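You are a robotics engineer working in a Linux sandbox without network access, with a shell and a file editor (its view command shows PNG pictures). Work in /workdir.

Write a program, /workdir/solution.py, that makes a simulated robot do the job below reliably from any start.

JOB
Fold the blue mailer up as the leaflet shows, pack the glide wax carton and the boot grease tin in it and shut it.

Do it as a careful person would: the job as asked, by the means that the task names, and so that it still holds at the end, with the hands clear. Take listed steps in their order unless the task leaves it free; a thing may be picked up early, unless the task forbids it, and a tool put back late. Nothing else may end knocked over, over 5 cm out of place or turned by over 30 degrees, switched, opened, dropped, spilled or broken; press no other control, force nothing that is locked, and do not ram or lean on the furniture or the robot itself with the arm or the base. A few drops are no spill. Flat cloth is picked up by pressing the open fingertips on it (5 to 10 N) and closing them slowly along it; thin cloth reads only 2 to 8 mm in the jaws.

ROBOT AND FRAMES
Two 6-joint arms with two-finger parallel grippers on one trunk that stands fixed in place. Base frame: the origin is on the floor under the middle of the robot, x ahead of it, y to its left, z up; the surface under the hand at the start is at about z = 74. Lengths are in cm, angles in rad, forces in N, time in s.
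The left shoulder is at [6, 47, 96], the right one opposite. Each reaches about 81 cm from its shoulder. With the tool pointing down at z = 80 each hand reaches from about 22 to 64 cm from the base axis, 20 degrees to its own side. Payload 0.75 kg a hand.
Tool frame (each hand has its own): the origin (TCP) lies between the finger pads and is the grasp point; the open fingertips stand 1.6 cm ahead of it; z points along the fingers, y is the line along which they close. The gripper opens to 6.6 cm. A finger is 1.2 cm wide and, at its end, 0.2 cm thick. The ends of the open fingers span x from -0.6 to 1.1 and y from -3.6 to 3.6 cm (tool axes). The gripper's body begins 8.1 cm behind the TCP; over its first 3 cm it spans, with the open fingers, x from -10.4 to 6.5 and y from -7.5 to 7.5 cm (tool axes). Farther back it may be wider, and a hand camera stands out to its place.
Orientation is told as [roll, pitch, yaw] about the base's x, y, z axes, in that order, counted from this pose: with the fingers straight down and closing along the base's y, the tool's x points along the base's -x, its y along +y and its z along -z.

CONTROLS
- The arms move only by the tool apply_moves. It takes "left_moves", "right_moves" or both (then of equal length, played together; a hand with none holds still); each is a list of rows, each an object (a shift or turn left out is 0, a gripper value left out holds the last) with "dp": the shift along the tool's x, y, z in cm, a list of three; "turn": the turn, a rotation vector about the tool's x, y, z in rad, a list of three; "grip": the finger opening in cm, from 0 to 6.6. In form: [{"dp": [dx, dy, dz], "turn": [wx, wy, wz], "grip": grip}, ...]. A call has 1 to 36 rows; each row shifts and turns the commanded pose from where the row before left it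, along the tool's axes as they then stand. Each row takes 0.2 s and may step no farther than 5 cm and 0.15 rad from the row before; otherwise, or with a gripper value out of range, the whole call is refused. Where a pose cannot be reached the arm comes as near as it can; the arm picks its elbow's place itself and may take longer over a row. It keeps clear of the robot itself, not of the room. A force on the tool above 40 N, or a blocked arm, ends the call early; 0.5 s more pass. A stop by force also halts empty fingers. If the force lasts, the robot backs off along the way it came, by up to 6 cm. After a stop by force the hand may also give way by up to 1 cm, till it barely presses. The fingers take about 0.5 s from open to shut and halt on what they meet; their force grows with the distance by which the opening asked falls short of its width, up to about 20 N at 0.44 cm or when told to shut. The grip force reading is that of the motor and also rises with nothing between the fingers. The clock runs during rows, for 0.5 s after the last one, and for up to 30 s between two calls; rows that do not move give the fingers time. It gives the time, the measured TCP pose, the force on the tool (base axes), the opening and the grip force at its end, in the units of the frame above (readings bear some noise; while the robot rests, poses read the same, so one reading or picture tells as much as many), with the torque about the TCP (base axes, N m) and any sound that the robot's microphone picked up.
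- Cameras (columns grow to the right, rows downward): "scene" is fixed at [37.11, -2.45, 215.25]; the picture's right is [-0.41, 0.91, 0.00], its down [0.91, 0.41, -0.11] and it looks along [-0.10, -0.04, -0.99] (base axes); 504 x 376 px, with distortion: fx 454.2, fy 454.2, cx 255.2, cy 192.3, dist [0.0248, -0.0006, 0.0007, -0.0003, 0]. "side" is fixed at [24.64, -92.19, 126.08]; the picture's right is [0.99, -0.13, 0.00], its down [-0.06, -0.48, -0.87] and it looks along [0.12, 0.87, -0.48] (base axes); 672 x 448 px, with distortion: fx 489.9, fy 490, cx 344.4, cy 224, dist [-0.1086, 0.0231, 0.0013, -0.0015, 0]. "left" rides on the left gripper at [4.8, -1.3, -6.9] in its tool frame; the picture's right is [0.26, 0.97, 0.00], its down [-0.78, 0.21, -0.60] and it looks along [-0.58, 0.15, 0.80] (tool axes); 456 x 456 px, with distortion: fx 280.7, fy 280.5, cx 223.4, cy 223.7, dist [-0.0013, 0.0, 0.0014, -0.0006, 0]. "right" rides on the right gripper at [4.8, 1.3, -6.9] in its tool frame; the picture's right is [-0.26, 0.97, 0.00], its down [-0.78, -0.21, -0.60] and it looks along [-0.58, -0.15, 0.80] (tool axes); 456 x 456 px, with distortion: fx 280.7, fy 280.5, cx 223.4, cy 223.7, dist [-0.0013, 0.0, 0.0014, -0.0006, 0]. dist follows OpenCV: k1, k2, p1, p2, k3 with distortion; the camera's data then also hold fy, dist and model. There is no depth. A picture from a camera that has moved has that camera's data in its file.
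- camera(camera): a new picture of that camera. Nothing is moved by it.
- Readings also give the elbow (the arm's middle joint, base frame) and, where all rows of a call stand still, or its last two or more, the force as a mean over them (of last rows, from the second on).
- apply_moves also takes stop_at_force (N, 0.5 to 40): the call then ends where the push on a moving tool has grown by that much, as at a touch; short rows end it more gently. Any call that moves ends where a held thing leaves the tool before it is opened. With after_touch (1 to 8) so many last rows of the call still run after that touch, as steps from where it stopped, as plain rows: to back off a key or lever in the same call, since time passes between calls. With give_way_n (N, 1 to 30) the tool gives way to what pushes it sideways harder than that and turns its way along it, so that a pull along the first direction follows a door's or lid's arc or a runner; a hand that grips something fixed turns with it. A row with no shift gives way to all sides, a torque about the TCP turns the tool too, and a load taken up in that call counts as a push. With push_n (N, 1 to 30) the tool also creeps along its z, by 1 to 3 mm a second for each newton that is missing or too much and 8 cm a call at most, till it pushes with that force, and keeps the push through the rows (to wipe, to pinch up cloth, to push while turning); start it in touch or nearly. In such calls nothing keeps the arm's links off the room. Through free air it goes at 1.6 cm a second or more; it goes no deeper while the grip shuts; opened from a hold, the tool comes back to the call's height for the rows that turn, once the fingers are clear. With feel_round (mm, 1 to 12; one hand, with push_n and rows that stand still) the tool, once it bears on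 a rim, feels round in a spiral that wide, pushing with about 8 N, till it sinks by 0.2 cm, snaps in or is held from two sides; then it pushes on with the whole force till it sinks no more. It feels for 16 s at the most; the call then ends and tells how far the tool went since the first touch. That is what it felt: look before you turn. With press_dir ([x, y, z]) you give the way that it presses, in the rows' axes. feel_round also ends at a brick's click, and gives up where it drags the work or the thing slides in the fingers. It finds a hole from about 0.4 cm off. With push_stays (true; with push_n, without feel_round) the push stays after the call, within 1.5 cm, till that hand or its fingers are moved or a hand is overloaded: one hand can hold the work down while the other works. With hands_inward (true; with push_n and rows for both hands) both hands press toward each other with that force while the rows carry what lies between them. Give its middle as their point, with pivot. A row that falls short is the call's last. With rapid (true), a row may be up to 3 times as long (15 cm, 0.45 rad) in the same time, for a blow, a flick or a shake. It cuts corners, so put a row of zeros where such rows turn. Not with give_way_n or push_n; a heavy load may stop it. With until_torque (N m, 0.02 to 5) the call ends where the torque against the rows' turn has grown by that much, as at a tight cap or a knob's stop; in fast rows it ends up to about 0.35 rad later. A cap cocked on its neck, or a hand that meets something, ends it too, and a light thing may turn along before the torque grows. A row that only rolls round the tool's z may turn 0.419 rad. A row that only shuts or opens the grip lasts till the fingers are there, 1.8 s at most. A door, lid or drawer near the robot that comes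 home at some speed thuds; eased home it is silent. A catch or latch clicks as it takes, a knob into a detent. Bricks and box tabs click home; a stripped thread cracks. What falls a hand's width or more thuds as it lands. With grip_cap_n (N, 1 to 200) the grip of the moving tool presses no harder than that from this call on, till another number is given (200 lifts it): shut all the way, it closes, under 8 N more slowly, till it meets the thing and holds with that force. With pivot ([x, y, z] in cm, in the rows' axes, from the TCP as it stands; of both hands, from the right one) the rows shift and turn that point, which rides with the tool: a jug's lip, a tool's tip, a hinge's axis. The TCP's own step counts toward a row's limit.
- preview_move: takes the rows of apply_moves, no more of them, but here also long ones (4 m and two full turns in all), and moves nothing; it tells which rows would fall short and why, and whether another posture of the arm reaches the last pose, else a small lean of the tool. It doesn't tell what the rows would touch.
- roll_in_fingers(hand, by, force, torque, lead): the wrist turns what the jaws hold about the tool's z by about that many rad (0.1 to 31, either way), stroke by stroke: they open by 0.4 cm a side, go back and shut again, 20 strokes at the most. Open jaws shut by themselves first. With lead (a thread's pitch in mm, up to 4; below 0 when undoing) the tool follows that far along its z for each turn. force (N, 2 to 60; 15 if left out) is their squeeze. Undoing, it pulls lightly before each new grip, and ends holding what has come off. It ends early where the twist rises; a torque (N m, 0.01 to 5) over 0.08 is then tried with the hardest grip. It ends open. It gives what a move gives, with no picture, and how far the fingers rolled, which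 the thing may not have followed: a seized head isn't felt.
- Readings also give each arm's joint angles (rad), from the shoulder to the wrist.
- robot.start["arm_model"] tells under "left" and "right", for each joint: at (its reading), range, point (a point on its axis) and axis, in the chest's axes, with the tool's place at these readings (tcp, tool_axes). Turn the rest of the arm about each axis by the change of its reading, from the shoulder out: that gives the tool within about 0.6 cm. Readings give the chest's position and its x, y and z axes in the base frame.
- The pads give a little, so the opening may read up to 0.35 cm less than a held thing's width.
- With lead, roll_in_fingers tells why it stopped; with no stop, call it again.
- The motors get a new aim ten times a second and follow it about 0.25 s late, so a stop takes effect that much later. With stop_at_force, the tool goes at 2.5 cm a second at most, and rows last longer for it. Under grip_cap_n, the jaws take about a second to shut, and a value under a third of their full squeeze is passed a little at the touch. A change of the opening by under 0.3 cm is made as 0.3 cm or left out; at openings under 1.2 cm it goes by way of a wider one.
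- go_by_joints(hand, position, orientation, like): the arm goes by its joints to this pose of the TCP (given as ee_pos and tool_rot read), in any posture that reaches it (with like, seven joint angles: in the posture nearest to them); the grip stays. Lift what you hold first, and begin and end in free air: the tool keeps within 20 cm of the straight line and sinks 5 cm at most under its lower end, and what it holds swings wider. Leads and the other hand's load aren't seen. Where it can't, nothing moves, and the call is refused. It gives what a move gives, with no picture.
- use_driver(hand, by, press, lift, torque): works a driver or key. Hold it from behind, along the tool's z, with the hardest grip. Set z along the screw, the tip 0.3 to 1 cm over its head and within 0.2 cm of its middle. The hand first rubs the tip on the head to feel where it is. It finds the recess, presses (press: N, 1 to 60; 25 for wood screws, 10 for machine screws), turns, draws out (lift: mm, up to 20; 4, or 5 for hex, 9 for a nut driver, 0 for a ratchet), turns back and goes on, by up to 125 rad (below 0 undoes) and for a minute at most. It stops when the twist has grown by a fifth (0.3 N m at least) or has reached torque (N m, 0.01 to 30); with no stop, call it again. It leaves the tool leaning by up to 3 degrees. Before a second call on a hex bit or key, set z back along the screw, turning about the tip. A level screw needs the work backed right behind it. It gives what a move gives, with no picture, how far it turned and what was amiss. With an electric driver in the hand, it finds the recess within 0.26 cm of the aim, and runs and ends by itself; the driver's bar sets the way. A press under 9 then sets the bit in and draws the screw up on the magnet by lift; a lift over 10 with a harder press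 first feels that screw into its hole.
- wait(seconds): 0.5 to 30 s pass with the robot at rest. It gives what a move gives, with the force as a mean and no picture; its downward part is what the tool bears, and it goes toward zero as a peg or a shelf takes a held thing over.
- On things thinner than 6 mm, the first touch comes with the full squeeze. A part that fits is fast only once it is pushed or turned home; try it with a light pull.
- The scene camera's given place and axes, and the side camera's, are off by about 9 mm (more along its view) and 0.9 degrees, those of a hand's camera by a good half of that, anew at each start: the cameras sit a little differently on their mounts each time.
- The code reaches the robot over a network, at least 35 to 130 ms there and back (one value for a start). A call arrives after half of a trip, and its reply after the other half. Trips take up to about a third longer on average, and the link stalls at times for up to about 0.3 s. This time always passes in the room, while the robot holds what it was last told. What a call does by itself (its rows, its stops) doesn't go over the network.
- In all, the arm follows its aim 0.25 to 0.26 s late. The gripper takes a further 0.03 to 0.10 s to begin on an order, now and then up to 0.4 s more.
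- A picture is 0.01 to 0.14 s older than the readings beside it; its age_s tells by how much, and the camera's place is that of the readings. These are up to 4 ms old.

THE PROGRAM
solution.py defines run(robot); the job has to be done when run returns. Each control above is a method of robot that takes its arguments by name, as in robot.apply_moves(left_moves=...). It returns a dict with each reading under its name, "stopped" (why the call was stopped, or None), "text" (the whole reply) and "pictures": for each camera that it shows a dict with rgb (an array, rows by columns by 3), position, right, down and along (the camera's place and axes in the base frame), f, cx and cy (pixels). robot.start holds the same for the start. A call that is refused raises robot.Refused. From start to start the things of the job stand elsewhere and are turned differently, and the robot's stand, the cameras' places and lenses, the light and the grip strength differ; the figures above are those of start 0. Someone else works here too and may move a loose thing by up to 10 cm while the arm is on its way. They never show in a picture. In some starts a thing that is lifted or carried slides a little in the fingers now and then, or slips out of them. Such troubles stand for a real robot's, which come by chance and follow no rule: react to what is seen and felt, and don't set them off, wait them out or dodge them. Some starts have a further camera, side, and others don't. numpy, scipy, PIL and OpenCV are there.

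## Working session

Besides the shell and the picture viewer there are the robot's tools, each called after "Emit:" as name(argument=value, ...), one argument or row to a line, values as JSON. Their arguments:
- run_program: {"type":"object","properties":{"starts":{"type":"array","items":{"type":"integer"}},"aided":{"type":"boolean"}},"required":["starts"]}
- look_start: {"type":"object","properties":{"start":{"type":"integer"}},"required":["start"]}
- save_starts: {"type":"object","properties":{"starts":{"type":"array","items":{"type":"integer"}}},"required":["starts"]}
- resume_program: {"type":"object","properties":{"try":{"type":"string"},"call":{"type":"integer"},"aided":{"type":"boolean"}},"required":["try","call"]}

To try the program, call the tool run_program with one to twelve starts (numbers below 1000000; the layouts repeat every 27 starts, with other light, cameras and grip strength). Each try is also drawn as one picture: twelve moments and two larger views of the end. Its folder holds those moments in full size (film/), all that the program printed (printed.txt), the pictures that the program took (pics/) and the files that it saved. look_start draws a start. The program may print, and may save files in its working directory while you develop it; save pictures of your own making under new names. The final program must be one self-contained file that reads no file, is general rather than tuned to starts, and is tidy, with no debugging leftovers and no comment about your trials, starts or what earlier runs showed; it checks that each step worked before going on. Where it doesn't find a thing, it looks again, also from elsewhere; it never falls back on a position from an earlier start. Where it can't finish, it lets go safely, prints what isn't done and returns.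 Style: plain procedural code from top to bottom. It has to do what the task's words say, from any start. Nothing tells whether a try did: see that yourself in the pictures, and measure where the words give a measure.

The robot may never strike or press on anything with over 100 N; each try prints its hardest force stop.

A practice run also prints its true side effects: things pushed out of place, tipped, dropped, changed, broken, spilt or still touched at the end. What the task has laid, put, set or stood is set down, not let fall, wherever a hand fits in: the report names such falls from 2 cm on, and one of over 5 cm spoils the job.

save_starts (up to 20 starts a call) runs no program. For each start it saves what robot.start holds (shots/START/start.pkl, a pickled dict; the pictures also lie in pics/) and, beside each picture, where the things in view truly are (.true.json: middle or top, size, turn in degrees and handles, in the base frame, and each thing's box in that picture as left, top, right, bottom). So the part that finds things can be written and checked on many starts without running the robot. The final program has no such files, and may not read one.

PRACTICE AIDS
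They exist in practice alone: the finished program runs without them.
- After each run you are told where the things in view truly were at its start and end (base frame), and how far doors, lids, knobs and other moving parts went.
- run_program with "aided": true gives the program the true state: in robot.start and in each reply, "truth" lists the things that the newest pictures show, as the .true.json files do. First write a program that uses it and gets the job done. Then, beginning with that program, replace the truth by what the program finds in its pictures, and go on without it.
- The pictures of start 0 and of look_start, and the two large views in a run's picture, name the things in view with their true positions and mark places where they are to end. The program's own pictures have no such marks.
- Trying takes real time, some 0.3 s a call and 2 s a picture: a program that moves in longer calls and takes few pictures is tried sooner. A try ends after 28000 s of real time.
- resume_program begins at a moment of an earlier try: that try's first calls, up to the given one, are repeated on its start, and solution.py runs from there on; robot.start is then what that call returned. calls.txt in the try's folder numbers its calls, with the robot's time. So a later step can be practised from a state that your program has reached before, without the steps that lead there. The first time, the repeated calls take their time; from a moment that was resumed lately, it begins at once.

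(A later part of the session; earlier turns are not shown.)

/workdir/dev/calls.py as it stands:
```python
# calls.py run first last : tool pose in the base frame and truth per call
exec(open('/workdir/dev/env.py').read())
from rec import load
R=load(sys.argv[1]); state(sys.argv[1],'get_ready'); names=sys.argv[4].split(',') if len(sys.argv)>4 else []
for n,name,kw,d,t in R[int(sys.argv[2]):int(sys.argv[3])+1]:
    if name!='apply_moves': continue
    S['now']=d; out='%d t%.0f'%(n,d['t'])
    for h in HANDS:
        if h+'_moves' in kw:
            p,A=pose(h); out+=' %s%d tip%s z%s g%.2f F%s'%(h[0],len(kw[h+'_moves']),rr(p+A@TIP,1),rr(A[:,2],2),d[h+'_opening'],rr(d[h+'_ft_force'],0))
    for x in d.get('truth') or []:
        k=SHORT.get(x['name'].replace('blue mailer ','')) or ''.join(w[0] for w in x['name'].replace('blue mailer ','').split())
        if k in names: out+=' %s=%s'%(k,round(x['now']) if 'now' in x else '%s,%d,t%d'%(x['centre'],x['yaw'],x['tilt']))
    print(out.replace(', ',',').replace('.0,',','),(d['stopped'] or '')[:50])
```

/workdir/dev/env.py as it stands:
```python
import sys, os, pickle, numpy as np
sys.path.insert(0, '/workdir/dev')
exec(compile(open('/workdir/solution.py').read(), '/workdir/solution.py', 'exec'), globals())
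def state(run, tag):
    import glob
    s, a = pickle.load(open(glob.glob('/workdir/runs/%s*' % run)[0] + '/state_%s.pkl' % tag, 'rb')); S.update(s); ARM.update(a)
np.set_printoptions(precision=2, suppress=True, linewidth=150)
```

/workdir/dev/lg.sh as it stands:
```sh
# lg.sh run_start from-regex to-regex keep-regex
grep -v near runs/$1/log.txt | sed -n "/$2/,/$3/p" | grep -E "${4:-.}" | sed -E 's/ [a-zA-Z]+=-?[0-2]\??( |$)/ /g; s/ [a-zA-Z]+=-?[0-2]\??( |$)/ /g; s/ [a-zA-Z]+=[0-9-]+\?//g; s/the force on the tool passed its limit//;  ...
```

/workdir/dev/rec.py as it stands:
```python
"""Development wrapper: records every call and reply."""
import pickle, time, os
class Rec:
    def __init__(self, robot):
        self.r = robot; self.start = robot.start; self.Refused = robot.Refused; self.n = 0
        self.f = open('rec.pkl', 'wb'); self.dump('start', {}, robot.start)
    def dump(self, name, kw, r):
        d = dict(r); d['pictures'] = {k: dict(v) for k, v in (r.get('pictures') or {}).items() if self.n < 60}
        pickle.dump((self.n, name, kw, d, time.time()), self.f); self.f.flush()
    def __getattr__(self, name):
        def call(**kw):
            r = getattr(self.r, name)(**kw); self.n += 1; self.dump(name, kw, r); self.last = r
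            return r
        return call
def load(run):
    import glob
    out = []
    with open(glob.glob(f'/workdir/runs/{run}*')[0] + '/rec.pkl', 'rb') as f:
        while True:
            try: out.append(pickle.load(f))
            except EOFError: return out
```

```bash
cd /workdir && cat dev/lay.py; python3 dev/lay.py | head -40; ls shots | head -40 | tr '\n' ' '; python3 - <<'E'
import json,glob
f=sorted(glob.glob('/workdir/shots/9/pics/*scene*.true.json'))[0]
for t in json.load(open(f)):
    if 'leaf' in t['name'] or 'stand' in t['name']: print(t)
E
```

```text
import pickle,json,glob,numpy as np,cv2
ims=[]
for k in range(27):
    st=pickle.load(open(f'/workdir/shots/{k}/start.pkl','rb')); p=st['pictures']['scene']
    T={}
    for f in glob.glob(f'/workdir/shots/{k}/pics/*.true.json'):
        j=json.load(open(f)); j=j if isinstance(j,list) else j['things']
        for t in j: T[t['name']]=t
    m=T['blue mailer']; a=np.radians(m['yaw']+90); a=(a+np.pi/2)%np.pi-np.pi/2
    def rel(n):
        if n not in T: return None
        d=np.array(T[n]['centre'][:2])-m['centre'][:2]; return [round(d[0]*np.cos(a)+d[1]*np.sin(a)),round(-d[0]*np.sin(a)+d[1]*np.cos(a))]
    print(k,m['centre'][:2],round(np.degrees(a)),'carton',T.get('glide wax carton',{}).get('centre',[0,0])[:2],rel('glide wax carton'),'tin',T.get('boot grease tin',{}).get('centre',[0,0])[:2],rel('boot grease tin'),'side' in st['pictures'])
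    X,Y=np.meshgrid(np.arange(80,0,-0.4),np.arange(58,-58,-0.4),indexing='ij')
    c=(np.stack([X,Y,X*0+74],-1)-p['position'])@np.array([p['right'],p['down'],p['along']]).T
    x,y=c[...,0]/c[...,2],c[...,1]/c[...,2]; r=x*x+y*y; d=1+p['dist'][0]*r+p['dist'][1]*r*r
    im=cv2.remap(p['rgb'][...,::-1].copy(),(x*d*p['f']+p['cx']).astype('f'),(y*d*p['f']+p['cy']).astype('f'),1)
    for gx in (16.5,36,56): cv2.line(im,(0,int((80-gx)/.4)),(8,int((80-gx)/.4)),(0,255,255),1)
    cv2.putText(im,str(k),(12,14),0,0.5,(0,255,255),1); ims.append(im)
ims+= [ims[0]*0]*3
cv2.imwrite('/workdir/v/a.png',np.vstack([np.hstack(ims[i:i+6]) for i in range(0,30,6)]))
0 [32.4, -14.9] 5 carton [29.8, 22.1] [1, 37] tin [33.0, -44.3] [-2, -29] True
1 [28.4, 2.2] 10 carton [54.6, 26.4] [30, 19] tin [40.0, -29.0] [6, -33] True
2 [34.1, 10.9] 38 carton [34.7, 43.2] [20, 25] tin [52.0, -23.3] [-7, -38] True
3 [28.6, -3.8] -8 carton [33.1, 29.9] [0, 34] tin [48.2, -31.7] [23, -25] True
4 [28.8, -8.7] 24 carton [42.4, 24.0] [26, 24] tin [39.6, -47.5] [-6, -40] True
5 [34.7, -2.7] 3 carton [32.6, 30.7] [0, 33] tin [45.3, -34.6] [9, -32] True
6 [28.4, -14.1] 30 carton [57.3, 23.0] [44, 18] tin [37.0, -44.0] [-8, -30] True
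7 [28.9, -1.3] -17 carton [33.5, 30.8] [-5, 32] tin [42.6, -38.5] [24, -32] True
8 [33.9, -4.4] -18 carton [35.9, 27.5] [-8, 31] tin [43.9, -29.7] [17, -21] True
9 [23.1, -10.3] -9 carton [34.5, 23.0] [6, 35] tin [34.9, -40.9] [16, -28] True
10 [34.5, -5.7] -39 carton [37.7, 24.1] [-16, 25] tin [42.3, -40.3] [28, -22] True
11 [27.5, -2.4] -27 carton [32.0, 27.8] [-10, 29] tin [42.1, -40.5] [30, -27] True
12 [30.7, -8.0] -27 carton [30.5, 21.4] [-14, 26] tin [46.2, -36.8] [27, -19] True
13 [36.8, 0.3] -1 carton [48.6, 25.7] [11, 26] tin [44.0, -35.3] [8, -35] True
14 [34.6, 7.0] -26 carton [40.1, 37.9] [-9, 30] tin [48.3, -30.7] [29, -28] True
15 [23.9, -11.8] 3 carton [37.9, 14.7] [15, 26] tin [36.0, -32.2] [11, -21] True
16 [34.5, -8.1] -24 carton [31.6, 20.6] [-14, 25] tin [30.5, -40.8] [10, -31] True
17 [32.4, -7.9] 4 carton [40.5, 38.9] [11, 46] tin [29.6, -38.1] [-5, -30] True
18 [30.6, 2.2] -39 carton [27.4, 43.1] [-28, 30] tin [49.5, -26.9] [33, -11] True
19 [32.5, 4.2] -30 carton [40.9, 38.0] [-10, 33] tin [29.7, -31.4] [15, -32] True
20 [31.9, -2.7] -23 carton [40.5, 44.0] [-10, 46] tin [35.4, -28.5] [13, -22] True
21 [27.2, -6.3] 6 carton [32.6, 25.2] [9, 31] tin [44.9, -51.9] [13, -47] True
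22 [34.1, -3.1] 13 carton [36.3, 30.1] [10, 32] tin [28.5, -32.1] [-12, -27] True
23 [28.0, -7.3] -6 carton [36.5, 24.9] [5, 33] tin [31.6, -35.9] [7, -28] True
24 [23.2, 1.2] -2 carton [41.8, 29.1] [18, 29] tin [46.5, -15.4] [24, -16] True
25 [22.3, -3.2] 4 carton [33.2, 25.3] [13, 28] tin [31.9, -40.8] [7, -38] True
26 [34.9, -2.9] -2 carton [53.9, 16.7] [18, 20] tin [40.4, -35.0] [7, -32] True
0 1 10 11 12 13 14 15 16 17 18 19 2 20 21 22 23 24 25 26 3 4 5 6 7 8 9 Traceback (most recent call last):
  File "<stdin>", line 4, in <module>
TypeError: string indices must be integers, not 'str'
```

```bash
cd /workdir && W=220 dev/lg.sh 058_start36 '^1[0-9][0-9] .*clear_table' '^275'; python3 dev/calls.py 058_start36 240 273 M,B,L,F,T
```

```text
151 SAVED clear_table t 255
151 == raise_walls
162 obs r M28.6,-3.5,8 ag=373/20 d=0.1,0.1,0.1  | 
169 ease [6.62,-12.15,0.43] e [-2.4,2.3,0] F [0,1,-2] 6.6 M[29.1,-3.5],8  
170 up [4.74,-9.03,3.32] e [-2.2,1.9,0] F [-0,-1,-7] 6.6 M[29.1,-3.5],8  
178 obs r M28.6,-3.4,8 ag=372/21 d=0,0.1,0.1  | 
188 ease [8.35,-14.28,-0.01] e [-0.3,0.5,0.1] F [12,0,-6] 6.6 M[29,-3.4],8  
189 up [8.07,-13.06,3.41] e [-0.1,0.1,0.6] F [2,-12,0] 6.6 M[29,-3.3],8 rbe=40 
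197 obs r M28.5,-3.3,8 ag=386/22 d=0.1,0.1,0.1  | rbe=18
205 under [8.47,-12.77,0.46] e [-0.1,0,-0] F [-7,-5,6] 2.99 M[29,-3.3],8 rbe=19 
206 top [8.72,-5.67,2.16] e [0.2,-0.3,-0] F [-6,-7,5] 3.01 M[29,-3.3],8 rbe=152 
214 obs r M28.5,-3.3,8 ag=417/18 d=0.1,0.1,0.1  | rbe=90
216 SAVED ear t 375
227 obs r M28.5,-3.5,8 ag=413/19 d=0,0.1,0.2  | rbe=90
232 wall t52 [5.88,-9.24,3.6] e [0.2,-0.2,-0] F [2,2,4] 0.2 M[28.9,-3.5],8 B=60 rbe=90 
234 down t20 [7.67,-9.14,3.01] e [0.1,-0.1,-0] F [-5,-8,0] 0.2 M[28.9,-3.5],8 B=28 rbe=90 
241 obs l M28.4,-3.5,8 ag=449/61 d=0,0.1,-0.1  | B=27 rbe=91
248 rocked t-15 [9.34,-8.81,5.09] e [0.1,0.2,0.1] F [-11,-10,1] 0.2 M[30.2,0.4],1,t37 B=27 rbe=87 
252 obs l M28.6,0.3,0 ag=473/86 d=-1,-0,-0.2  | B=28 rbe=90 R=37 lift=4
259 pinched t35 [-6.83,5.73,12.68] e [0.1,0.1,0.1] F [1,-6,-0] 0.33 M[29.8,0.4],2,t36 B=26 F=12 L=4 rbe=85 
264 down t0 [-6.11,5.06,4.49] e [-0.3,-0.9,0.8] F [-6,10,11] 0.22 M[29.2,-0.1],1 B=3 F=88 rbe=85 
265 over t-47 [-2.81,4.97,3.27] e [0.2,-1.1,1] F [-7,4,8] 0.22 M[29.2,-0.1],1 B=3 F=136 L=-4 llw=1 rbe=85 
267 back t3 [-6.09,5.06,4.48] e [-0.2,-0.6,0.4] F [3,-8,-1] 0.22 M[29.2,0],1 B=3 F=88 rbe=85 
269 slid t3 [-6.46,4.61,4.49] e [-0.1,-1,0.8] F [2,-5,13] 0.22 M[33.6,-0.1],-4 B=3 F=87 rbe=85 
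273 obs r M33.1,-0.3,-4 ag=497/34 d=0.1,-0.1,0.2  | F=87 rbe=86
273 SAVED raise_walls t 480
273 == fold_ears
277 ear [-2.38,-6.02,3.43] e [0.4,-0.1,-0] F [-6,-9,2] 0.0 M[33.6,-0.1],-4 B=3 F=86 rbe=85 rfe=141 
285 obs r M33.1,-0.2,-4 ag=540/30 d=0,0,0.1  | F=86 rfe=84 rbe=86
300 obs l M33.1,-0.1,-4 ag=510/12 d=0.1,0.2,-0.0  | F=87 rfe=83 rbe=84
304 ear [-2.4,5.83,3.4] e [0.4,-0.1,-0.1] F [-2,5,3] 0.0 M[33.5,-0.2],-4 B=3 F=86 lfe=144 rbe=85 rfe=84 
312 obs l M33.1,-0.2,-4 ag=565/12 d=0.1,0.1,-0.1  | F=87 lfe=88 rfe=82 rbe=84
318 under [8.68,12.56,0.57] e [0.1,-0.2,0.1] F [-6,5,6] 2.97 M[33.5,-0.2],-4 F=86 lfe=86 rbe=85 rfe=84 
319 top [8.86,5.06,2.46] e [0.3,-0.3,0.3] F [-8,7,5] 2.97 M[33.5,-0.2],-4 F=86 L=-3 lfe=86 rbe=85 rfe=84 
327 obs l M33,-0.2,-4 ag=566/11 d=0.1,0.1,-0.2  | F=87 lfe=88 rfe=82 rbe=84
334 under [8.57,12.57,0.79] e [0,-0.2,0.3] F [-7,4,6] 2.97 M[33.5,-0.2],-4 F=86 lfe=86 rbe=85 rfe=84 
335 top [8.76,5.02,1.76] e [0.2,-0,0.2] F [-6,8,4] 2.97 M[33.5,-0.2],-4 F=86 L=-3 lfe=86 rbe=85 rfe=84 
343 obs l M33.1,-0.2,-4 ag=566/13 d=0.1,0.1,-0.1  | F=87 lfe=88 rfe=81 rbe=83
350 under [8.54,12.62,0.72] e [-0,-0.2,0.2] F [-7,5,5] 2.97 M[33.5,-0.2],-4 F=86 lfe=86 rbe=85 rfe=84 
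351 top [8.66,4.8,1.35] e [0.1,-0.1,0.3] F [-7,8,4] 2.97 M[33.5,-0.2],-4 F=86 L=-3 lfe=86 rbe=85 rfe=84 
359 obs l M33.1,-0.2,-4 ag=570/12 d=0.1,0.1,-0.2  | F=86 lfe=88 rfe=81 rbe=84
359 TROUBLE the left back ear does not stay folded
242 t417 r1 tip[37.6,-11.5,76.9] z[0.38,0.04,-0.92] g2.49 F[2,3,3.0] M=[28.9,-3.5,74.1],-82,t0 B=28 L=0 T=-1 F=0 
243 t418 r1 tip[37.5,-11.5,76.8] z[0.38,0.04,-0.92] g2.49 F[4,8,-6.0] M=[28.9,-3.5,74.1],-82,t0 B=28 L=0 T=-1 F=0 
244 t419 r1 tip[37.6,-11.3,77.0] z[0.38,0.05,-0.92] g2.49 F[7,10,-5.0] M=[28.9,-3.5,74.1],-82,t0 B=28 L=0 T=-1 F=0 
245 t420 r3 tip[37.4,-11.3,77.0] z[0.38,0.05,-0.92] g0.20 F[5,10,1.0] M=[28.9,-3.3,74.2],-82,t0 B=27 L=0 T=-1 F=0 
246 t422 r8 tip[37.9,-9.2,77.0] z[0.38,-0,-0.92] g0.20 F[-5,-10,2.0] M=[30.3,0,74.1],-89,t0 B=27 L=0 T=-1 F=0 
247 t424 r7 tip[38.7,-9,76.4] z[0.13,0.01,-0.99] g0.20 F[-8,-10,2.0] M=[30.7,0.2,75.6],-90,t15 B=27 L=0 T=-1 F=0 
248 t427 r8 tip[37.8,-8.8,79.1] z[-0.25,0.01,-0.97] g0.20 F[-11,-10,1.0] M=[30.2,0.4,81.1],-89,t37 B=27 L=2 
249 t428 l2 tip[28.4,26.9,91.1] z[-0,-0.18,-0.98] g6.58 F[7,-6,-2.0] M=[30.2,0.4,81.2],-89,t37 B=27 L=2 
253 t433 l16 tip[18.3,9,91.3] z[0.57,-0.21,-0.8] g4.97 F[0,7,2.0] M=[30.2,0.4,81.1],-89,t37 B=27 F=0 L=2 
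254 t434 l1 tip[18.4,7.1,91.3] z[0.57,-0.21,-0.8] g4.97 F[1,8,-1.0] M=[30.2,0.4,81.1],-89,t37 B=27 F=0 L=2 T=0 
255 t436 l6 tip[21.8,5.7,86.6] z[0.57,-0.2,-0.79] g4.97 F[-0,6,2.0] M=[30.2,0.5,81.1],-89,t37 F=0 B=27 L=2 
256 t437 l1 tip[21.8,5.8,86.5] z[0.57,-0.21,-0.8] g4.97 F[0,-11,-3.0] M=[30.2,0.5,81.1],-89,t37 F=0 B=27 L=2 
257 t437 l1 tip[21.7,5.8,86.4] z[0.57,-0.2,-0.8] g4.97 F[1,-8,-5.0] M=[30.2,0.5,81.1],-89,t37 F=0 B=27 L=2 
258 t438 l1 tip[21.6,5.9,86.5] z[0.56,-0.2,-0.81] g4.97 F[1,-4,-6.0] M=[30.2,0.5,81.1],-89,t37 F=0 B=27 L=2 
259 t440 l3 tip[21.7,6,86.7] z[0.56,-0.2,-0.8] g0.33 F[1,-6,-0.0] M=[29.8,0.4,80.6],-88,t36 F=12 B=26 L=4 
260 t441 r3 tip[37.9,-8.8,79.0] z[-0.26,0,-0.97] g2.99 F[-0,0,2.0] M=[28.7,0.3,79.4],-89,t46 F=7 B=41 L=4 
261 t442 r1 tip[37.9,-8.7,79.1] z[-0.26,0,-0.97] g2.99 F[-10,-12,2.0] M=[28.6,0.3,79.4],-89,t46 F=7 B=41 L=4 
262 t444 r6 tip[39.6,-10.7,85.9] z[-0.26,0.01,-0.97] g2.99 F[14,13,-2.0] M=[28.6,0.3,79.5],-89,t46 F=7 L=4 B=41 
263 t448 r17 tip[32.9,-33.2,92.4] z[0,0.01,-1.0] g6.60 F[9,5,1.0] M=[28.6,0.3,79.5],-89,t46 F=7 B=41 
264 t453 l20 tip[22.9,5.1,78.5] z[0,-0.23,-0.97] g0.22 F[-6,10,11.0] M=[29.2,-0.1,74.1],-89,t0 F=88 B=3 
265 t457 l17 tip[26.2,5,77.3] z[-0.71,-0.24,-0.66] g0.22 F[-7,4,8.0] M=[29.2,-0.1,74.1],-89,t0 F=136 B=3 L=-4 
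267 t473 l16 tip[22.9,5.1,78.5] z[0.05,-0.22,-0.97] g0.22 F[3,-8,-1.0] M=[29.2,0,74.1],-89,t0 F=88 B=3 
268 t476 l8 tip[27.6,5.4,78.5] z[0.02,-0.23,-0.97] g0.22 F[-6,9,2.0] M=[33.5,-0.1,74.2],-94,t0 F=86 B=3 
269 t477 l2 tip[27.6,5.4,78.5] z[0.03,-0.24,-0.97] g0.22 F[2,-5,13.0] M=[33.6,-0.1,74.1],-94,t0 F=87 B=3 
270 t478 r2 tip[33.5,-27.2,91.4] z[0,0.17,-0.98] g6.60 F[-7,-4,0.0] M=[33.6,-0.1,74.1],-94,t0 F=87 B=3 
```

```bash
cd /workdir && python3 - <<'E'
import json,glob
for k in range(27):
  T={}
  for f in glob.glob(f'/workdir/shots/{k}/pics/*.true.json'):
    j=json.load(open(f)); j=j if isinstance(j,list) else j['things']
    for t in j: T[t['name']]=t
  if k==0: print(list(T))
  print(k,T['blue mailer']['centre'][:2],[ (n,t.get('centre'),t.get('size'),t.get('yaw')) for n,t in T.items() if not n.startswith(('blue','glide','boot'))])
E
```

```text
['blue mailer', 'glide wax carton', 'blue mailer inside', 'boot grease tin', 'blue mailer right inner wall', 'blue mailer left wall top', 'blue mailer left inner wall', 'blue mailer right wall top', 'blue mailer left outer wall', 'blue mailer left back ear', 'blue mailer right outer wall', 'blue mailer right back ear', 'blue mailer left front ear', 'blue mailer left lid wing', 'blue mailer right front ear', 'blue mailer back wall']
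0 [32.4, -14.9] []
1 [28.4, 2.2] []
2 [34.1, 10.9] []
3 [28.6, -3.8] []
4 [28.8, -8.7] []
5 [34.7, -2.7] []
6 [28.4, -14.1] []
7 [28.9, -1.3] []
8 [33.9, -4.4] []
9 [23.1, -10.3] []
10 [34.5, -5.7] []
11 [27.5, -2.4] []
12 [30.7, -8.0] []
13 [36.8, 0.3] []
14 [34.6, 7.0] []
15 [23.9, -11.8] []
16 [34.5, -8.1] []
17 [32.4, -7.9] []
18 [30.6, 2.2] []
19 [32.5, 4.2] []
20 [31.9, -2.7] []
21 [27.2, -6.3] []
22 [34.1, -3.1] []
23 [28.0, -7.3] []
24 [23.2, 1.2] []
25 [22.3, -3.2] []
26 [34.9, -2.9] []
```

View /workdir/v/a.png

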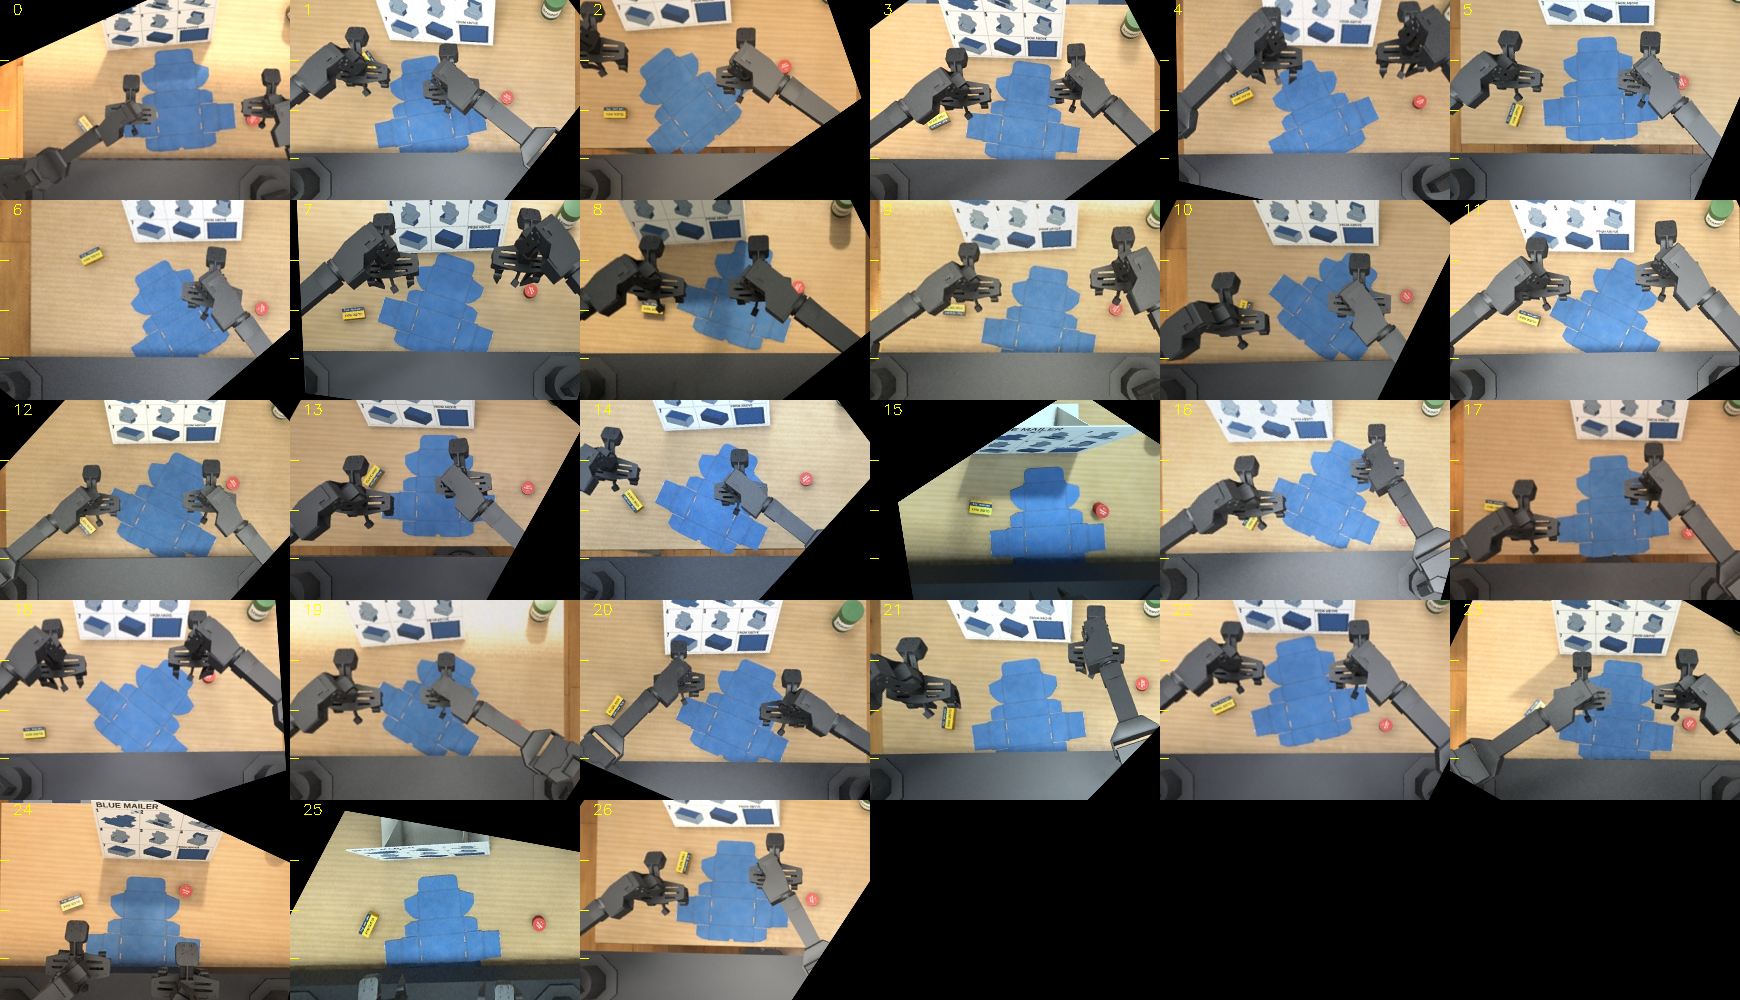

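```bash
cd /workdir && for s in 34 38 39; do echo $s; W=110 dev/lg.sh 058_start$s '== pack_things' 'SAVED pack_things' 'find|see|picked|down|inbox|note|STOP'; done; for s in 40 38; do W=170 dev/lg.sh 058_start$s '== lock_sides' 'SAVED right' ' (close|low|in|cap[0-9]*|press[0-9]*|note|STOP|firm|waited) '; done
```

```text
34
448 find l [43.2,31.8] 14 [43.9,30.9,74.9]
451 see l [43,31.8] 9 [43.9,30.9,74.9]
457 picked [13.01,30.7,0.52] e [0.1,-0,-0.1] F [-3,2,2] 4.12 M[33.4,-0.7],4 lbe=90 lfe=90 liw=97 low=90 lwt=82
465 down [0.76,3.47,1] e [0.2,0.1,0.3] F [-6,12,5] 4.13 M[33.4,-0.8],4 B=90 F=89 lbe=90 lfe=90 liw=97 low=90 l
471 inbox l [0,0] 34 [33.6,3,75.2]
480 find r [42,-38] 15 [42.6,-38.5,74.9]
483 see r [42.2,-38.8] 13 [42.6,-38.5,74.9]
489 picked [7.17,-38.82,0.58] e [0.3,-0,-0] F [-0,0,2] 5.06 M[33.2,-0.5],4 lbe=90 lfe=90 liw=97 low=90 lwt=82 
500 find r [41.5,-34.5] 14 [42.1,-34.9,74.9]
503 see r [41.8,-35.1] 14 [42.1,-34.9,74.9]
508 picked [6.71,-35.14,0.48] e [0.2,-0,-0.1] F [0,0,4] 5.08 M[33.3,0],3 lbe=90 lfe=90 liw=97 low=90 lwt=82 rb
516 down [0.67,-2.77,0.9] e [0.1,0.1,0.2] F [-4,-7,5] 5.08 M[33.3,0],3 B=90 F=89 lbe=90 lfe=90 liw=97 low=90 r
522 inbox r [0,0] 23 [34,-3.3,75.2]
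38
483 find l [44,31.5] 15 [44.9,30.2,74.9]
486 see l [43.3,31.5] 12 [44.9,30.2,74.9]
495 picked [12.61,30.45,0.44] e [-0.1,0.1,-0.2] F [-1,-0,4] 4.12 M[33.6,-0.7],2 lbe=90 lfe=90 liw=97 low=90 lw
502 down [0.5,3.62,0.76] e [-0.1,0.2,0.1] F [-4,7,10] 4.12 M[33.6,-0.7],2 B=89 F=89 lbe=90 lfe=90 liw=97 low=9
508 inbox l [0,0] 36 [34.1,3.4,75.2]
517 find r [42,-39.8] 17 [42.1,-40.5,74.9]
520 see r [42.3,-40.2] 13 [42.1,-40.5,74.9]
529 picked [7.01,-40.61,0.41] e [0,-0,-0.2] F [2,1,1] 0.0 M[33.5,-0.3],2 lbe=90 lfe=90 liw=97 low=90 lwt=82 rb
535 find r [36,-37.2] 15 [36,-37.7,74.9]
538 see r [36.2,-37.6] 13 [36,-37.7,74.9]
545 picked [0.97,-37.46,0.52] e [-0,0.1,-0.1] F [-4,-1,3] 5.06 M[33.5,-0.3],2 lbe=90 lfe=90 liw=97 low=90 lwt=
551 down [0.54,-3.02,0.98] e [-0,-0.1,0.2] F [-5,-8,7] 5.06 M[33.5,-0.3],2 B=89 F=89 lbe=90 lfe=90 liw=97 low=
557 inbox r [0,0] 22 [34.3,-3.2,75.2]
39
504 find l [44.5,30.2] 16 [45.3,30.6,74.9]
507 see l [46.1,31.3] 7 [45.3,30.6,74.9]
513 picked [13.23,30.38,0.54] e [0.1,-0.2,-0.1] F [2,-2,6] 4.11 M[34,-0.6],3 lbe=90 lfe=90 liw=97 low=90 lwt=8
520 down [0.6,3.63,0.76] e [0,0.2,-0] F [-3,5,9] 4.11 M[34,-0.7],3 B=89 F=89 lbe=90 lfe=90 liw=97 low=90 lwt=8
526 inbox l [0,0] 36 [34,3.7,75.2]
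535 find r [46,-36.2] 16 [46.2,-36.8,74.9]
538 see r [46.2,-36.3] 13 [46.2,-36.8,74.9]
549 picked [11.62,-37.44,0.52] e [-0.1,-0.1,-0.1] F [-2,-0,3] 0.0 M[33.7,0],2 lbe=90 lfe=90 liw=97 low=90 lwt=
555 find r [44.2,-42.5] 17 [44.4,-43.1,74.9]
558 see r [44.2,-42.8] 13 [44.4,-43.1,74.9]
565 picked [9.55,-43.56,0.47] e [-0,-0,-0.1] F [-3,-1,3] 5.07 M[33.7,0],2 B=89 F=89 lbe=90 lfe=90 liw=97 low=9
573 down [0.51,-2.97,0.89] e [-0.1,-0.1,0.2] F [-3,-3,6] 5.07 M[33.7,0],2 B=89 F=89 lbe=90 lfe=90 liw=97 low=9
579 inbox r [0,0] 23 [34.2,-2.6,75.2]
363 close [-0.5,-9.56,1.82] e [0.7,-0,0.5] F [-5,-8,4] 3.59 M[35,1],-1 B=91 F=83 lbe=87 lfe=82 rbe=90 rfe=93 riw=63 row=90 rwt=86 
367 low [-1.3,-9.55,0.94] e [0.9,-0.2,0.3] F [5,9,-3] 3.19 M[35,1.2],-1 B=91 F=84 lbe=88 lfe=82 rbe=90 rfe=92 riw=72 row=90 rwt=88 
368 in [-1.58,-9.34,0.86] e [0.6,0.1,0.2] F [6,12,-6] 0.91 M[34.9,1.2],-2 B=91 F=82 lbe=88 lfe=82 rbe=90 rfe=90 riw=111 row=90 rwt=69 
373 cap11 [-1.01,-9.06,1.02] e [0.6,-0.3,0.2] F [1,-0,6] 0.86 M[35.3,1.1],0 B=91 F=82 lbe=86 lfe=82 rbe=90 rfe=90 riw=110 row=90 rwt=70 
374 press16 [-1.02,-9.02,1] e [1,1.1,1.6] F [2,7,17] 0.86 M[35.3,1.1],0 B=91 F=82 lbe=86 lfe=82 rbe=90 rfe=90 riw=110 row=90 rwt=70 
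375 press23 [-0.99,-9.12,0.95] e [1.3,1.5,2.2] F [3,7,24] 0.86 M[35.3,1.1],0 B=91 F=82 lbe=86 lfe=82 rbe=90 rfe=90 riw=108 row=90 rwt=72 
376 press30 [-0.96,-9.04,0.59] e [1.7,2.1,2.6] F [7,12,24] 0.91 M[35.3,1.1],0 B=91 F=82 lbe=86 lfe=82 rbe=90 rfe=90 riw=104 row=90 rwt=76 
377 press37 [-0.81,-9.06,0.37] e [2.2,2.6,3.4] F [3,6,34] 0.95 M[35.3,1.1],0 B=91 F=82 lbe=86 lfe=82 rbe=90 rfe=90 riw=104 row=90 rwt=76 
383 cap8 [-1.33,-8.94,1.54] e [0.9,-0.5,0.2] F [3,2,0] 0.89 M[35.1,1.2],-1 B=91 F=83 lbe=88 lfe=82 rbe=90 rfe=90 riw=104 row=90 rwt=76 
384 press16 [-1.31,-8.94,1.51] e [0.7,1.2,1.6] F [6,12,2] 0.91 M[35,1.1],-1 B=91 F=83 lbe=87 lfe=82 rbe=90 rfe=90 riw=104 row=90 rwt=76 
385 press23 [-1.42,-9.05,0.97] e [0.9,1.6,1.7] F [4,10,12] 0.95 M[35,1],-1 B=91 F=83 lbe=87 lfe=82 rbe=90 rfe=90 riw=103 row=90 rwt=78 
386 press30 [-1.38,-9.21,0.42] e [1.3,1.9,2.4] F [5,8,21] 0.95 M[34.9,0.9],-1 B=91 F=82 lbe=86 lfe=82 rbe=90 rfe=90 riw=102 row=90 rwt=78 
392 cap15 [-1.41,-8.89,1.77] e [0.8,-0.5,0.1] F [2,2,0] 0.86 M[34.8,1.2],-2 B=91 F=83 lbe=88 lfe=82 rbe=90 rfe=90 riw=102 row=90 rwt=78 
393 press16 [-1.37,-8.97,1.68] e [0.6,1.2,1.5] F [6,13,3] 0.87 M[34.8,1.1],-2 B=91 F=83 lbe=88 lfe=82 rbe=90 rfe=90 riw=102 row=90 rwt=78 
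394 press23 [-1.38,-8.91,1.6] e [0.9,1.8,2.2] F [-0,4,20] 0.89 M[34.7,1.1],-2 B=91 F=83 lbe=88 lfe=82 rbe=90 rfe=90 riw=101 row=90 rwt=79 
395   note None ['heard: click,click']
395 press30 [-1.35,-8.99,1.26] e [1.3,2.2,2.6] F [4,10,24] 0.91 M[34.7,1.1],-2 B=91 F=83 lbe=88 lfe=82 rbe=90 rfe=90 riw=100 row=90 rwt=80 
403 firm [-1.23,-8.74,1.36] e [1.1,-0.7,0.2] F [0,-4,6] 0.84 M[34.9,1.3],-2 B=91 F=88 lbe=89 lfe=82 rbe=90 rfe=90 riw=100 row=90 rwt=80 
363   STOP None ["10 (row 10: the arm can't take that pose from this posture; short by 0.3 cm and 0.035 rad)"]
383 close [-1,-9.54,1.39] e [0.2,-0,0.1] F [-2,-5,4] 3.54 M[34.6,-0.2],-7 B=89 F=84 lbe=90 lfe=88 rbe=90 rfe=89 riw=62 row=89 rwt=90 
386 low [-1.08,-9.54,1.03] e [0.3,-0,0] F [3,6,0] 3.29 M[34.6,-0.2],-7 B=89 F=84 lbe=90 lfe=88 rbe=90 rfe=89 riw=69 row=89 rwt=91 
387 in [-1.32,-9.44,0.97] e [0.1,0.1,-0] F [6,12,-1] 0.92 M[34.4,-0.4],-7 B=89 F=82 lbe=90 lfe=88 rbe=90 rfe=90 riw=110 row=90 rwt=70 
391 cap11 [-0.98,-8.94,1.23] e [0.2,-0.1,0] F [-6,-8,4] 0.85 M[34.4,-0.3],-8 B=89 F=82 lbe=90 lfe=88 rbe=90 rfe=90 riw=110 row=90 rwt=70 
392 press16 [-0.88,-8.98,1.22] e [1.1,1.1,1.5] F [7,11,13] 0.85 M[34.4,-0.3],-7 B=89 F=82 lbe=90 lfe=88 rbe=90 rfe=90 riw=109 row=90 rwt=71 
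393 press23 [-1.19,-9.39,0.39] e [1,1.2,1.3] F [4,9,15] 0.92 M[34.2,-0.7],-7 B=89 F=83 lbe=89 lfe=88 rbe=90 rfe=90 riw=104 row=90 rwt=76 
398 cap8 [-1.13,-8.89,1.62] e [0.4,-0.2,-0.1] F [2,3,-1] 0.9 M[34.2,-0.3],-9,t1 B=89 F=83 lbe=91 lfe=89 rbe=90 rfe=90 riw=103 row=90 rwt=77 
399 press16 [-1.27,-9.12,1.28] e [0.7,1,1.2] F [5,9,7] 0.9 M[34,-0.4],-9 B=89 F=83 lbe=90 lfe=88 rbe=90 rfe=90 riw=103 row=90 rwt=77 
400 press23 [-1.36,-9.35,0.46] e [0.9,1.3,1.4] F [4,8,17] 0.92 M[33.9,-0.7],-8 B=89 F=83 lbe=89 lfe=88 rbe=90 rfe=90 riw=101 row=90 rwt=79 
405 cap15 [-1.06,-8.91,1.89] e [0.4,-0.2,0.1] F [3,3,0] 0.87 M[34.1,-0.2],-9 B=89 F=83 lbe=91 lfe=88 rbe=90 rfe=90 riw=101 row=90 rwt=79 
406 press16 [-1.18,-9.02,1.77] e [0.8,1.1,1.4] F [7,11,6] 0.87 M[34,-0.4],-9 B=89 F=83 lbe=91 lfe=88 rbe=90 rfe=90 riw=101 row=90 rwt=79 
407   note None ['heard: click,click']
407 press23 [-1.17,-9.07,1.33] e [1.1,1.5,1.7] F [4,8,18] 0.92 M[34,-0.4],-9 B=89 F=83 lbe=91 lfe=88 rbe=90 rfe=90 riw=100 row=90 rwt=80 
414 firm [-1.14,-8.65,1.63] e [0.3,-0.2,-0] F [-3,-7,0] 0.83 M[34.2,0],-9 B=89 F=88 lbe=92 lfe=90 rbe=90 rfe=90 riw=100 row=90 rwt=81 
```

```bash
cd /workdir && W=100 dev/lg.sh 058_start40 '== clear_table' 'SAVED lock_sides' ' e \[|STOP|note' | sed -E 's/ M\[.*//' | awk '{printf "%s | ", $0; if (NR%2==0) print ""}'; python3 - <<'E'
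exec(open('/workdir/dev/env.py').read())
from rec import load
R=load('058_start40')
for n,name,kw,d,t in R:
    if n in (268,269,270,271,272):
        print(n,name,{k:len(v) if isinstance(v,list) else v for k,v in kw.items()},d['left_ee_pos'],d['right_ee_pos'],d['right_ft_force']); print('   ',[l[:400] for l in d['text'].split('\n') if not l.startswith(('left_','right_','chest','t:'))])
E
```

```text
69 picked [11.18,25.75,0.36] e [-0.2,-0.1,-0.2] F [-5,3,3] 4.1 | 78 down [11.53,31.18,0.48] e [0.1,-0.2,0.1] F [-0,0,3] 4.1 | 
112 dragged [0.48,-20.7,0.4] e [0.8,0.2,0.6] F [6,2,2] 0.0 | 112 dragged [0.69,20.46,0.44] e [0.9,-0.3,0.6] F [6,-4,-0] 0.0 | 
113 lag [0.17,-20.72,0.36] e [1,0,0.6] F [6,-0,4] 0.0 | 113 lag [0.07,20.58,0.39] e [0.9,-0.1,0.6] F [6,-4,-2] 0.0 | 
114 lag [0.15,-20.74,0.34] e [1.1,-0.2,0.6] F [1,-4,6] 0.0 | 114 lag [-0.23,20.35,0.43] e [0.6,-0.3,0.6] F [-2,5,-0] 0.0 | 
143 ease [8.64,-14.08,0.13] e [-0.1,0.7,0.2] F [14,3,-7] 6.59 | 144 up [8.29,-12.98,3.35] e [0.1,0.3,0.5] F [6,-7,-2] 6.59 | 
159 under [8.56,-12.77,0.69] e [0,0,0.2] F [-6,-4,5] 2.98 | 160 top [8.79,-5.49,2.47] e [0.3,-0.1,0.3] F [-6,-6,5] 2.98 | 
187 wall t52 [5.85,-9.17,3.62] e [0.1,-0.2,-0] F [-2,-0,5] 0.19 | 189 down t20 [7.74,-9.03,3.12] e [0.2,-0,0.1] F [-5,-5,-0] 0.21 | 
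201 rocked t-15 [9.48,-8.94,5.04] e [0.2,0.1,0.1] F [-10,-8,1] 0.19 | 209 pinched t36 [-6.48,5.45,12.89] e [0.4,-0.2,0.1] F [-1,3,2] 0.29 | 
214 down t1 [-5.55,5.47,4.44] e [0.3,-0.5,0.8] F [-4,10,11] 0.23 | 215 over t-46 [-2.39,5.56,3.12] e [0.6,-0.5,0.9] F [-4,4,12] 0.21 | 
217 back t3 [-5.58,5.57,4.42] e [0.3,-0.1,0.4] F [5,-8,1] 0.21 | 219 slid t4 [-5.87,5.32,4.44] e [0,-0.8,0.8] F [-0,-4,15] 0.23 | 
228 ear [-2.5,-5.86,3.56] e [0.3,0.1,0.1] F [-4,-8,3] 0.0 | 255 ear [-2.34,6.23,3.5] e [0.6,0.2,-0.1] F [-4,6,3] 0.0 | 
270   STOP stopped in row 1 (left hand):  at 40 N  | 271 under [9.29,13.83,0.28] e [0.7,1.1,-0.1] F [-6,8,5] 2.96 | 
272 top [7.75,5.86,3.07] e [0.4,0.5,-0.1] F [-7,9,4] 2.98 | 288 wall t34 [3.23,9.26,3.98] e [0.1,-0.1,0.5] F [1,-3,3] 0.19 | 
306 wall t34 [2.56,9.07,3.54] e [0.2,-0.3,0.6] F [-0,-0,9] 0.19 | 323 wall t30 [2.1,9.23,3.36] e [0,-0.2,0.7] F [0,-3,7] 0.19 | 
332 rolled [2.32,9.92,3.31] e [-0.1,0.3,-0.1] F [3,-9,-1] 0.19 | 335 under [-3.21,-19.68,0.75] e [0.3,0.2,-0.1] F [-2,-3,7] 5.45 | 
338 pinched [-3.46,-18.11,5.82] e [0,0.1,-0.1] F [2,2,4] 0.19 | 339 up [-3.34,-9.92,10.63] e [0.1,-0.2,-0.1] F [-4,-8,-0] 0.19 | 
356 upright [-1.55,-10.75,10.12] e [0.3,-0.3,0.1] F [-5,-6,3] 6.55 | 357 face [-1.57,-5.55,6.47] e [0.7,-0,0.6] F [-6,-8,5] 6.57 | 
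358 swung [-1.17,-5.56,6.58] e [1,-0,0.8] F [-4,-7,3] 6.59 | 359 nudged [-1.95,-5.51,6.13] e [0.2,0.1,0.4] F [-6,-9,4] 3.88 | 
360 nudged [-1.88,-5.48,5.87] e [0.3,0.3,0.8] F [-1,2,6] 3.88 | 362 face [-1.69,-5.84,5.67] e [0.5,-0,0.6] F [-6,-7,4] 6.54 | 
363 close [-0.5,-9.56,1.82] e [0.7,-0,0.5] F [-5,-8,4] 3.59 | 367 low [-1.3,-9.55,0.94] e [0.9,-0.2,0.3] F [5,9,-3] 3.19 | 
368 in [-1.58,-9.34,0.86] e [0.6,0.1,0.2] F [6,12,-6] 0.91 | 373 cap11 [-1.01,-9.06,1.02] e [0.6,-0.3,0.2] F [1,-0,6] 0.86 | 
374 press16 [-1.02,-9.02,1] e [1,1.1,1.6] F [2,7,17] 0.86 | 375 press23 [-0.99,-9.12,0.95] e [1.3,1.5,2.2] F [3,7,24] 0.86 | 
376 press30 [-0.96,-9.04,0.59] e [1.7,2.1,2.6] F [7,12,24] 0.91 | 377 press37 [-0.81,-9.06,0.37] e [2.2,2.6,3.4] F [3,6,34] 0.95 | 
383 cap8 [-1.33,-8.94,1.54] e [0.9,-0.5,0.2] F [3,2,0] 0.89 | 384 press16 [-1.31,-8.94,1.51] e [0.7,1.2,1.6] F [6,12,2] 0.91 | 
385 press23 [-1.42,-9.05,0.97] e [0.9,1.6,1.7] F [4,10,12] 0.95 | 386 press30 [-1.38,-9.21,0.42] e [1.3,1.9,2.4] F [5,8,21] 0.95 | 
392 cap15 [-1.41,-8.89,1.77] e [0.8,-0.5,0.1] F [2,2,0] 0.86 | 393 press16 [-1.37,-8.97,1.68] e [0.6,1.2,1.5] F [6,13,3] 0.87 | 
394 press23 [-1.38,-8.91,1.6] e [0.9,1.8,2.2] F [-0,4,20] 0.89 | 395   note None ['heard: click,click'] | 
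395 press30 [-1.35,-8.99,1.26] e [1.3,2.2,2.6] F [4,10,24] 0.91 | 403 firm [-1.23,-8.74,1.36] e [1.1,-0.7,0.2] F [0,-4,6] 0.84 | 
414 rolled [-1.17,-9.53,1.59] e [0.5,-0.1,0.2] F [7,10,-8] 0.84 | 417 under [-3.41,19.9,0.7] e [0.1,0,-0.1] F [-2,2,6] 5.45 | 
420 pinched [-3.49,18.24,5.67] e [-0,0,-0.2] F [2,-2,5] 0.19 | 421 up [-3.43,9.81,10.62] e [0,0.1,-0.1] F [-5,9,2] 0.19 | 
423   STOP None ["10 (row 10: the arm can't take that pose from this posture; short by 0.4 cm and 0. | 436 upright [-1.71,10.61,10.01] e [0.2,0.2,0] F [-5,6,3] 6.57 | 
437 face [-1.74,5.58,6.18] e [0.5,0.1,0.3] F [-4,8,3] 6.57 | 438 face [-1.77,5.71,5.3] e [0.5,-0.1,0.2] F [2,-3,6] 6.59 | 
440 close [-1.21,9.55,1.76] e [0,0,0.4] F [-5,7,6] 3.5 | 444 low [-1.01,9.54,1.14] e [0.4,0.3,0.3] F [-5,11,5] 3.27 | 
446 in [-1.24,9.58,1.02] e [0.2,0.2,0.2] F [-3,5,3] 1.2 | 455 firm [-0.97,8.81,1.7] e [0.2,0.2,0.1] F [4,-4,-0] 0.84 | 
268 apply_moves {'left_moves': 1} [43.74, 15.0, 75.89] [27.92, -4.76, 78.52] [-0.1, 0.5, 9.7]
    ["left joints allow a turn about the tool's z of: [2.094, -3.84]"]
269 apply_moves {'left_moves': 1} [43.73, 15.0, 75.87] [27.92, -4.76, 78.51] [-1.3, -2.0, 9.5]
    ["left joints allow a turn about the tool's z of: [2.094, -3.84]"]
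270 apply_moves {'left_moves': 1} [43.69, 14.96, 75.94] [27.89, -4.74, 78.54] [0.8, -0.4, 2.1]
    ["left joints allow a turn about the tool's z of: [2.094, -3.84]", 'stops so far: 1, the hardest at 40 N', 'stopped in row 1 (left hand): the force on the tool passed its limit at 40 N (the readings are from after the stop); the commanded pose is now the measured one']
271 apply_moves {'left_moves': 6} [43.5, 13.2, 75.98] [27.92, -4.74, 78.56] [-1.8, -1.9, 0.2]
    ["left joints allow a turn about the tool's z of: [2.269, -3.84]", 'stops so far: 1, the hardest at 40 N']
272 apply_moves {'left_moves': 35} [41.6, 5.04, 78.83] [28.03, -4.79, 78.53] [-0.3, -1.9, 0.6]
    ["left joints allow a turn about the tool's z of: [3.142, -2.793]", 'stops so far: 1, the hardest at 40 N']
```

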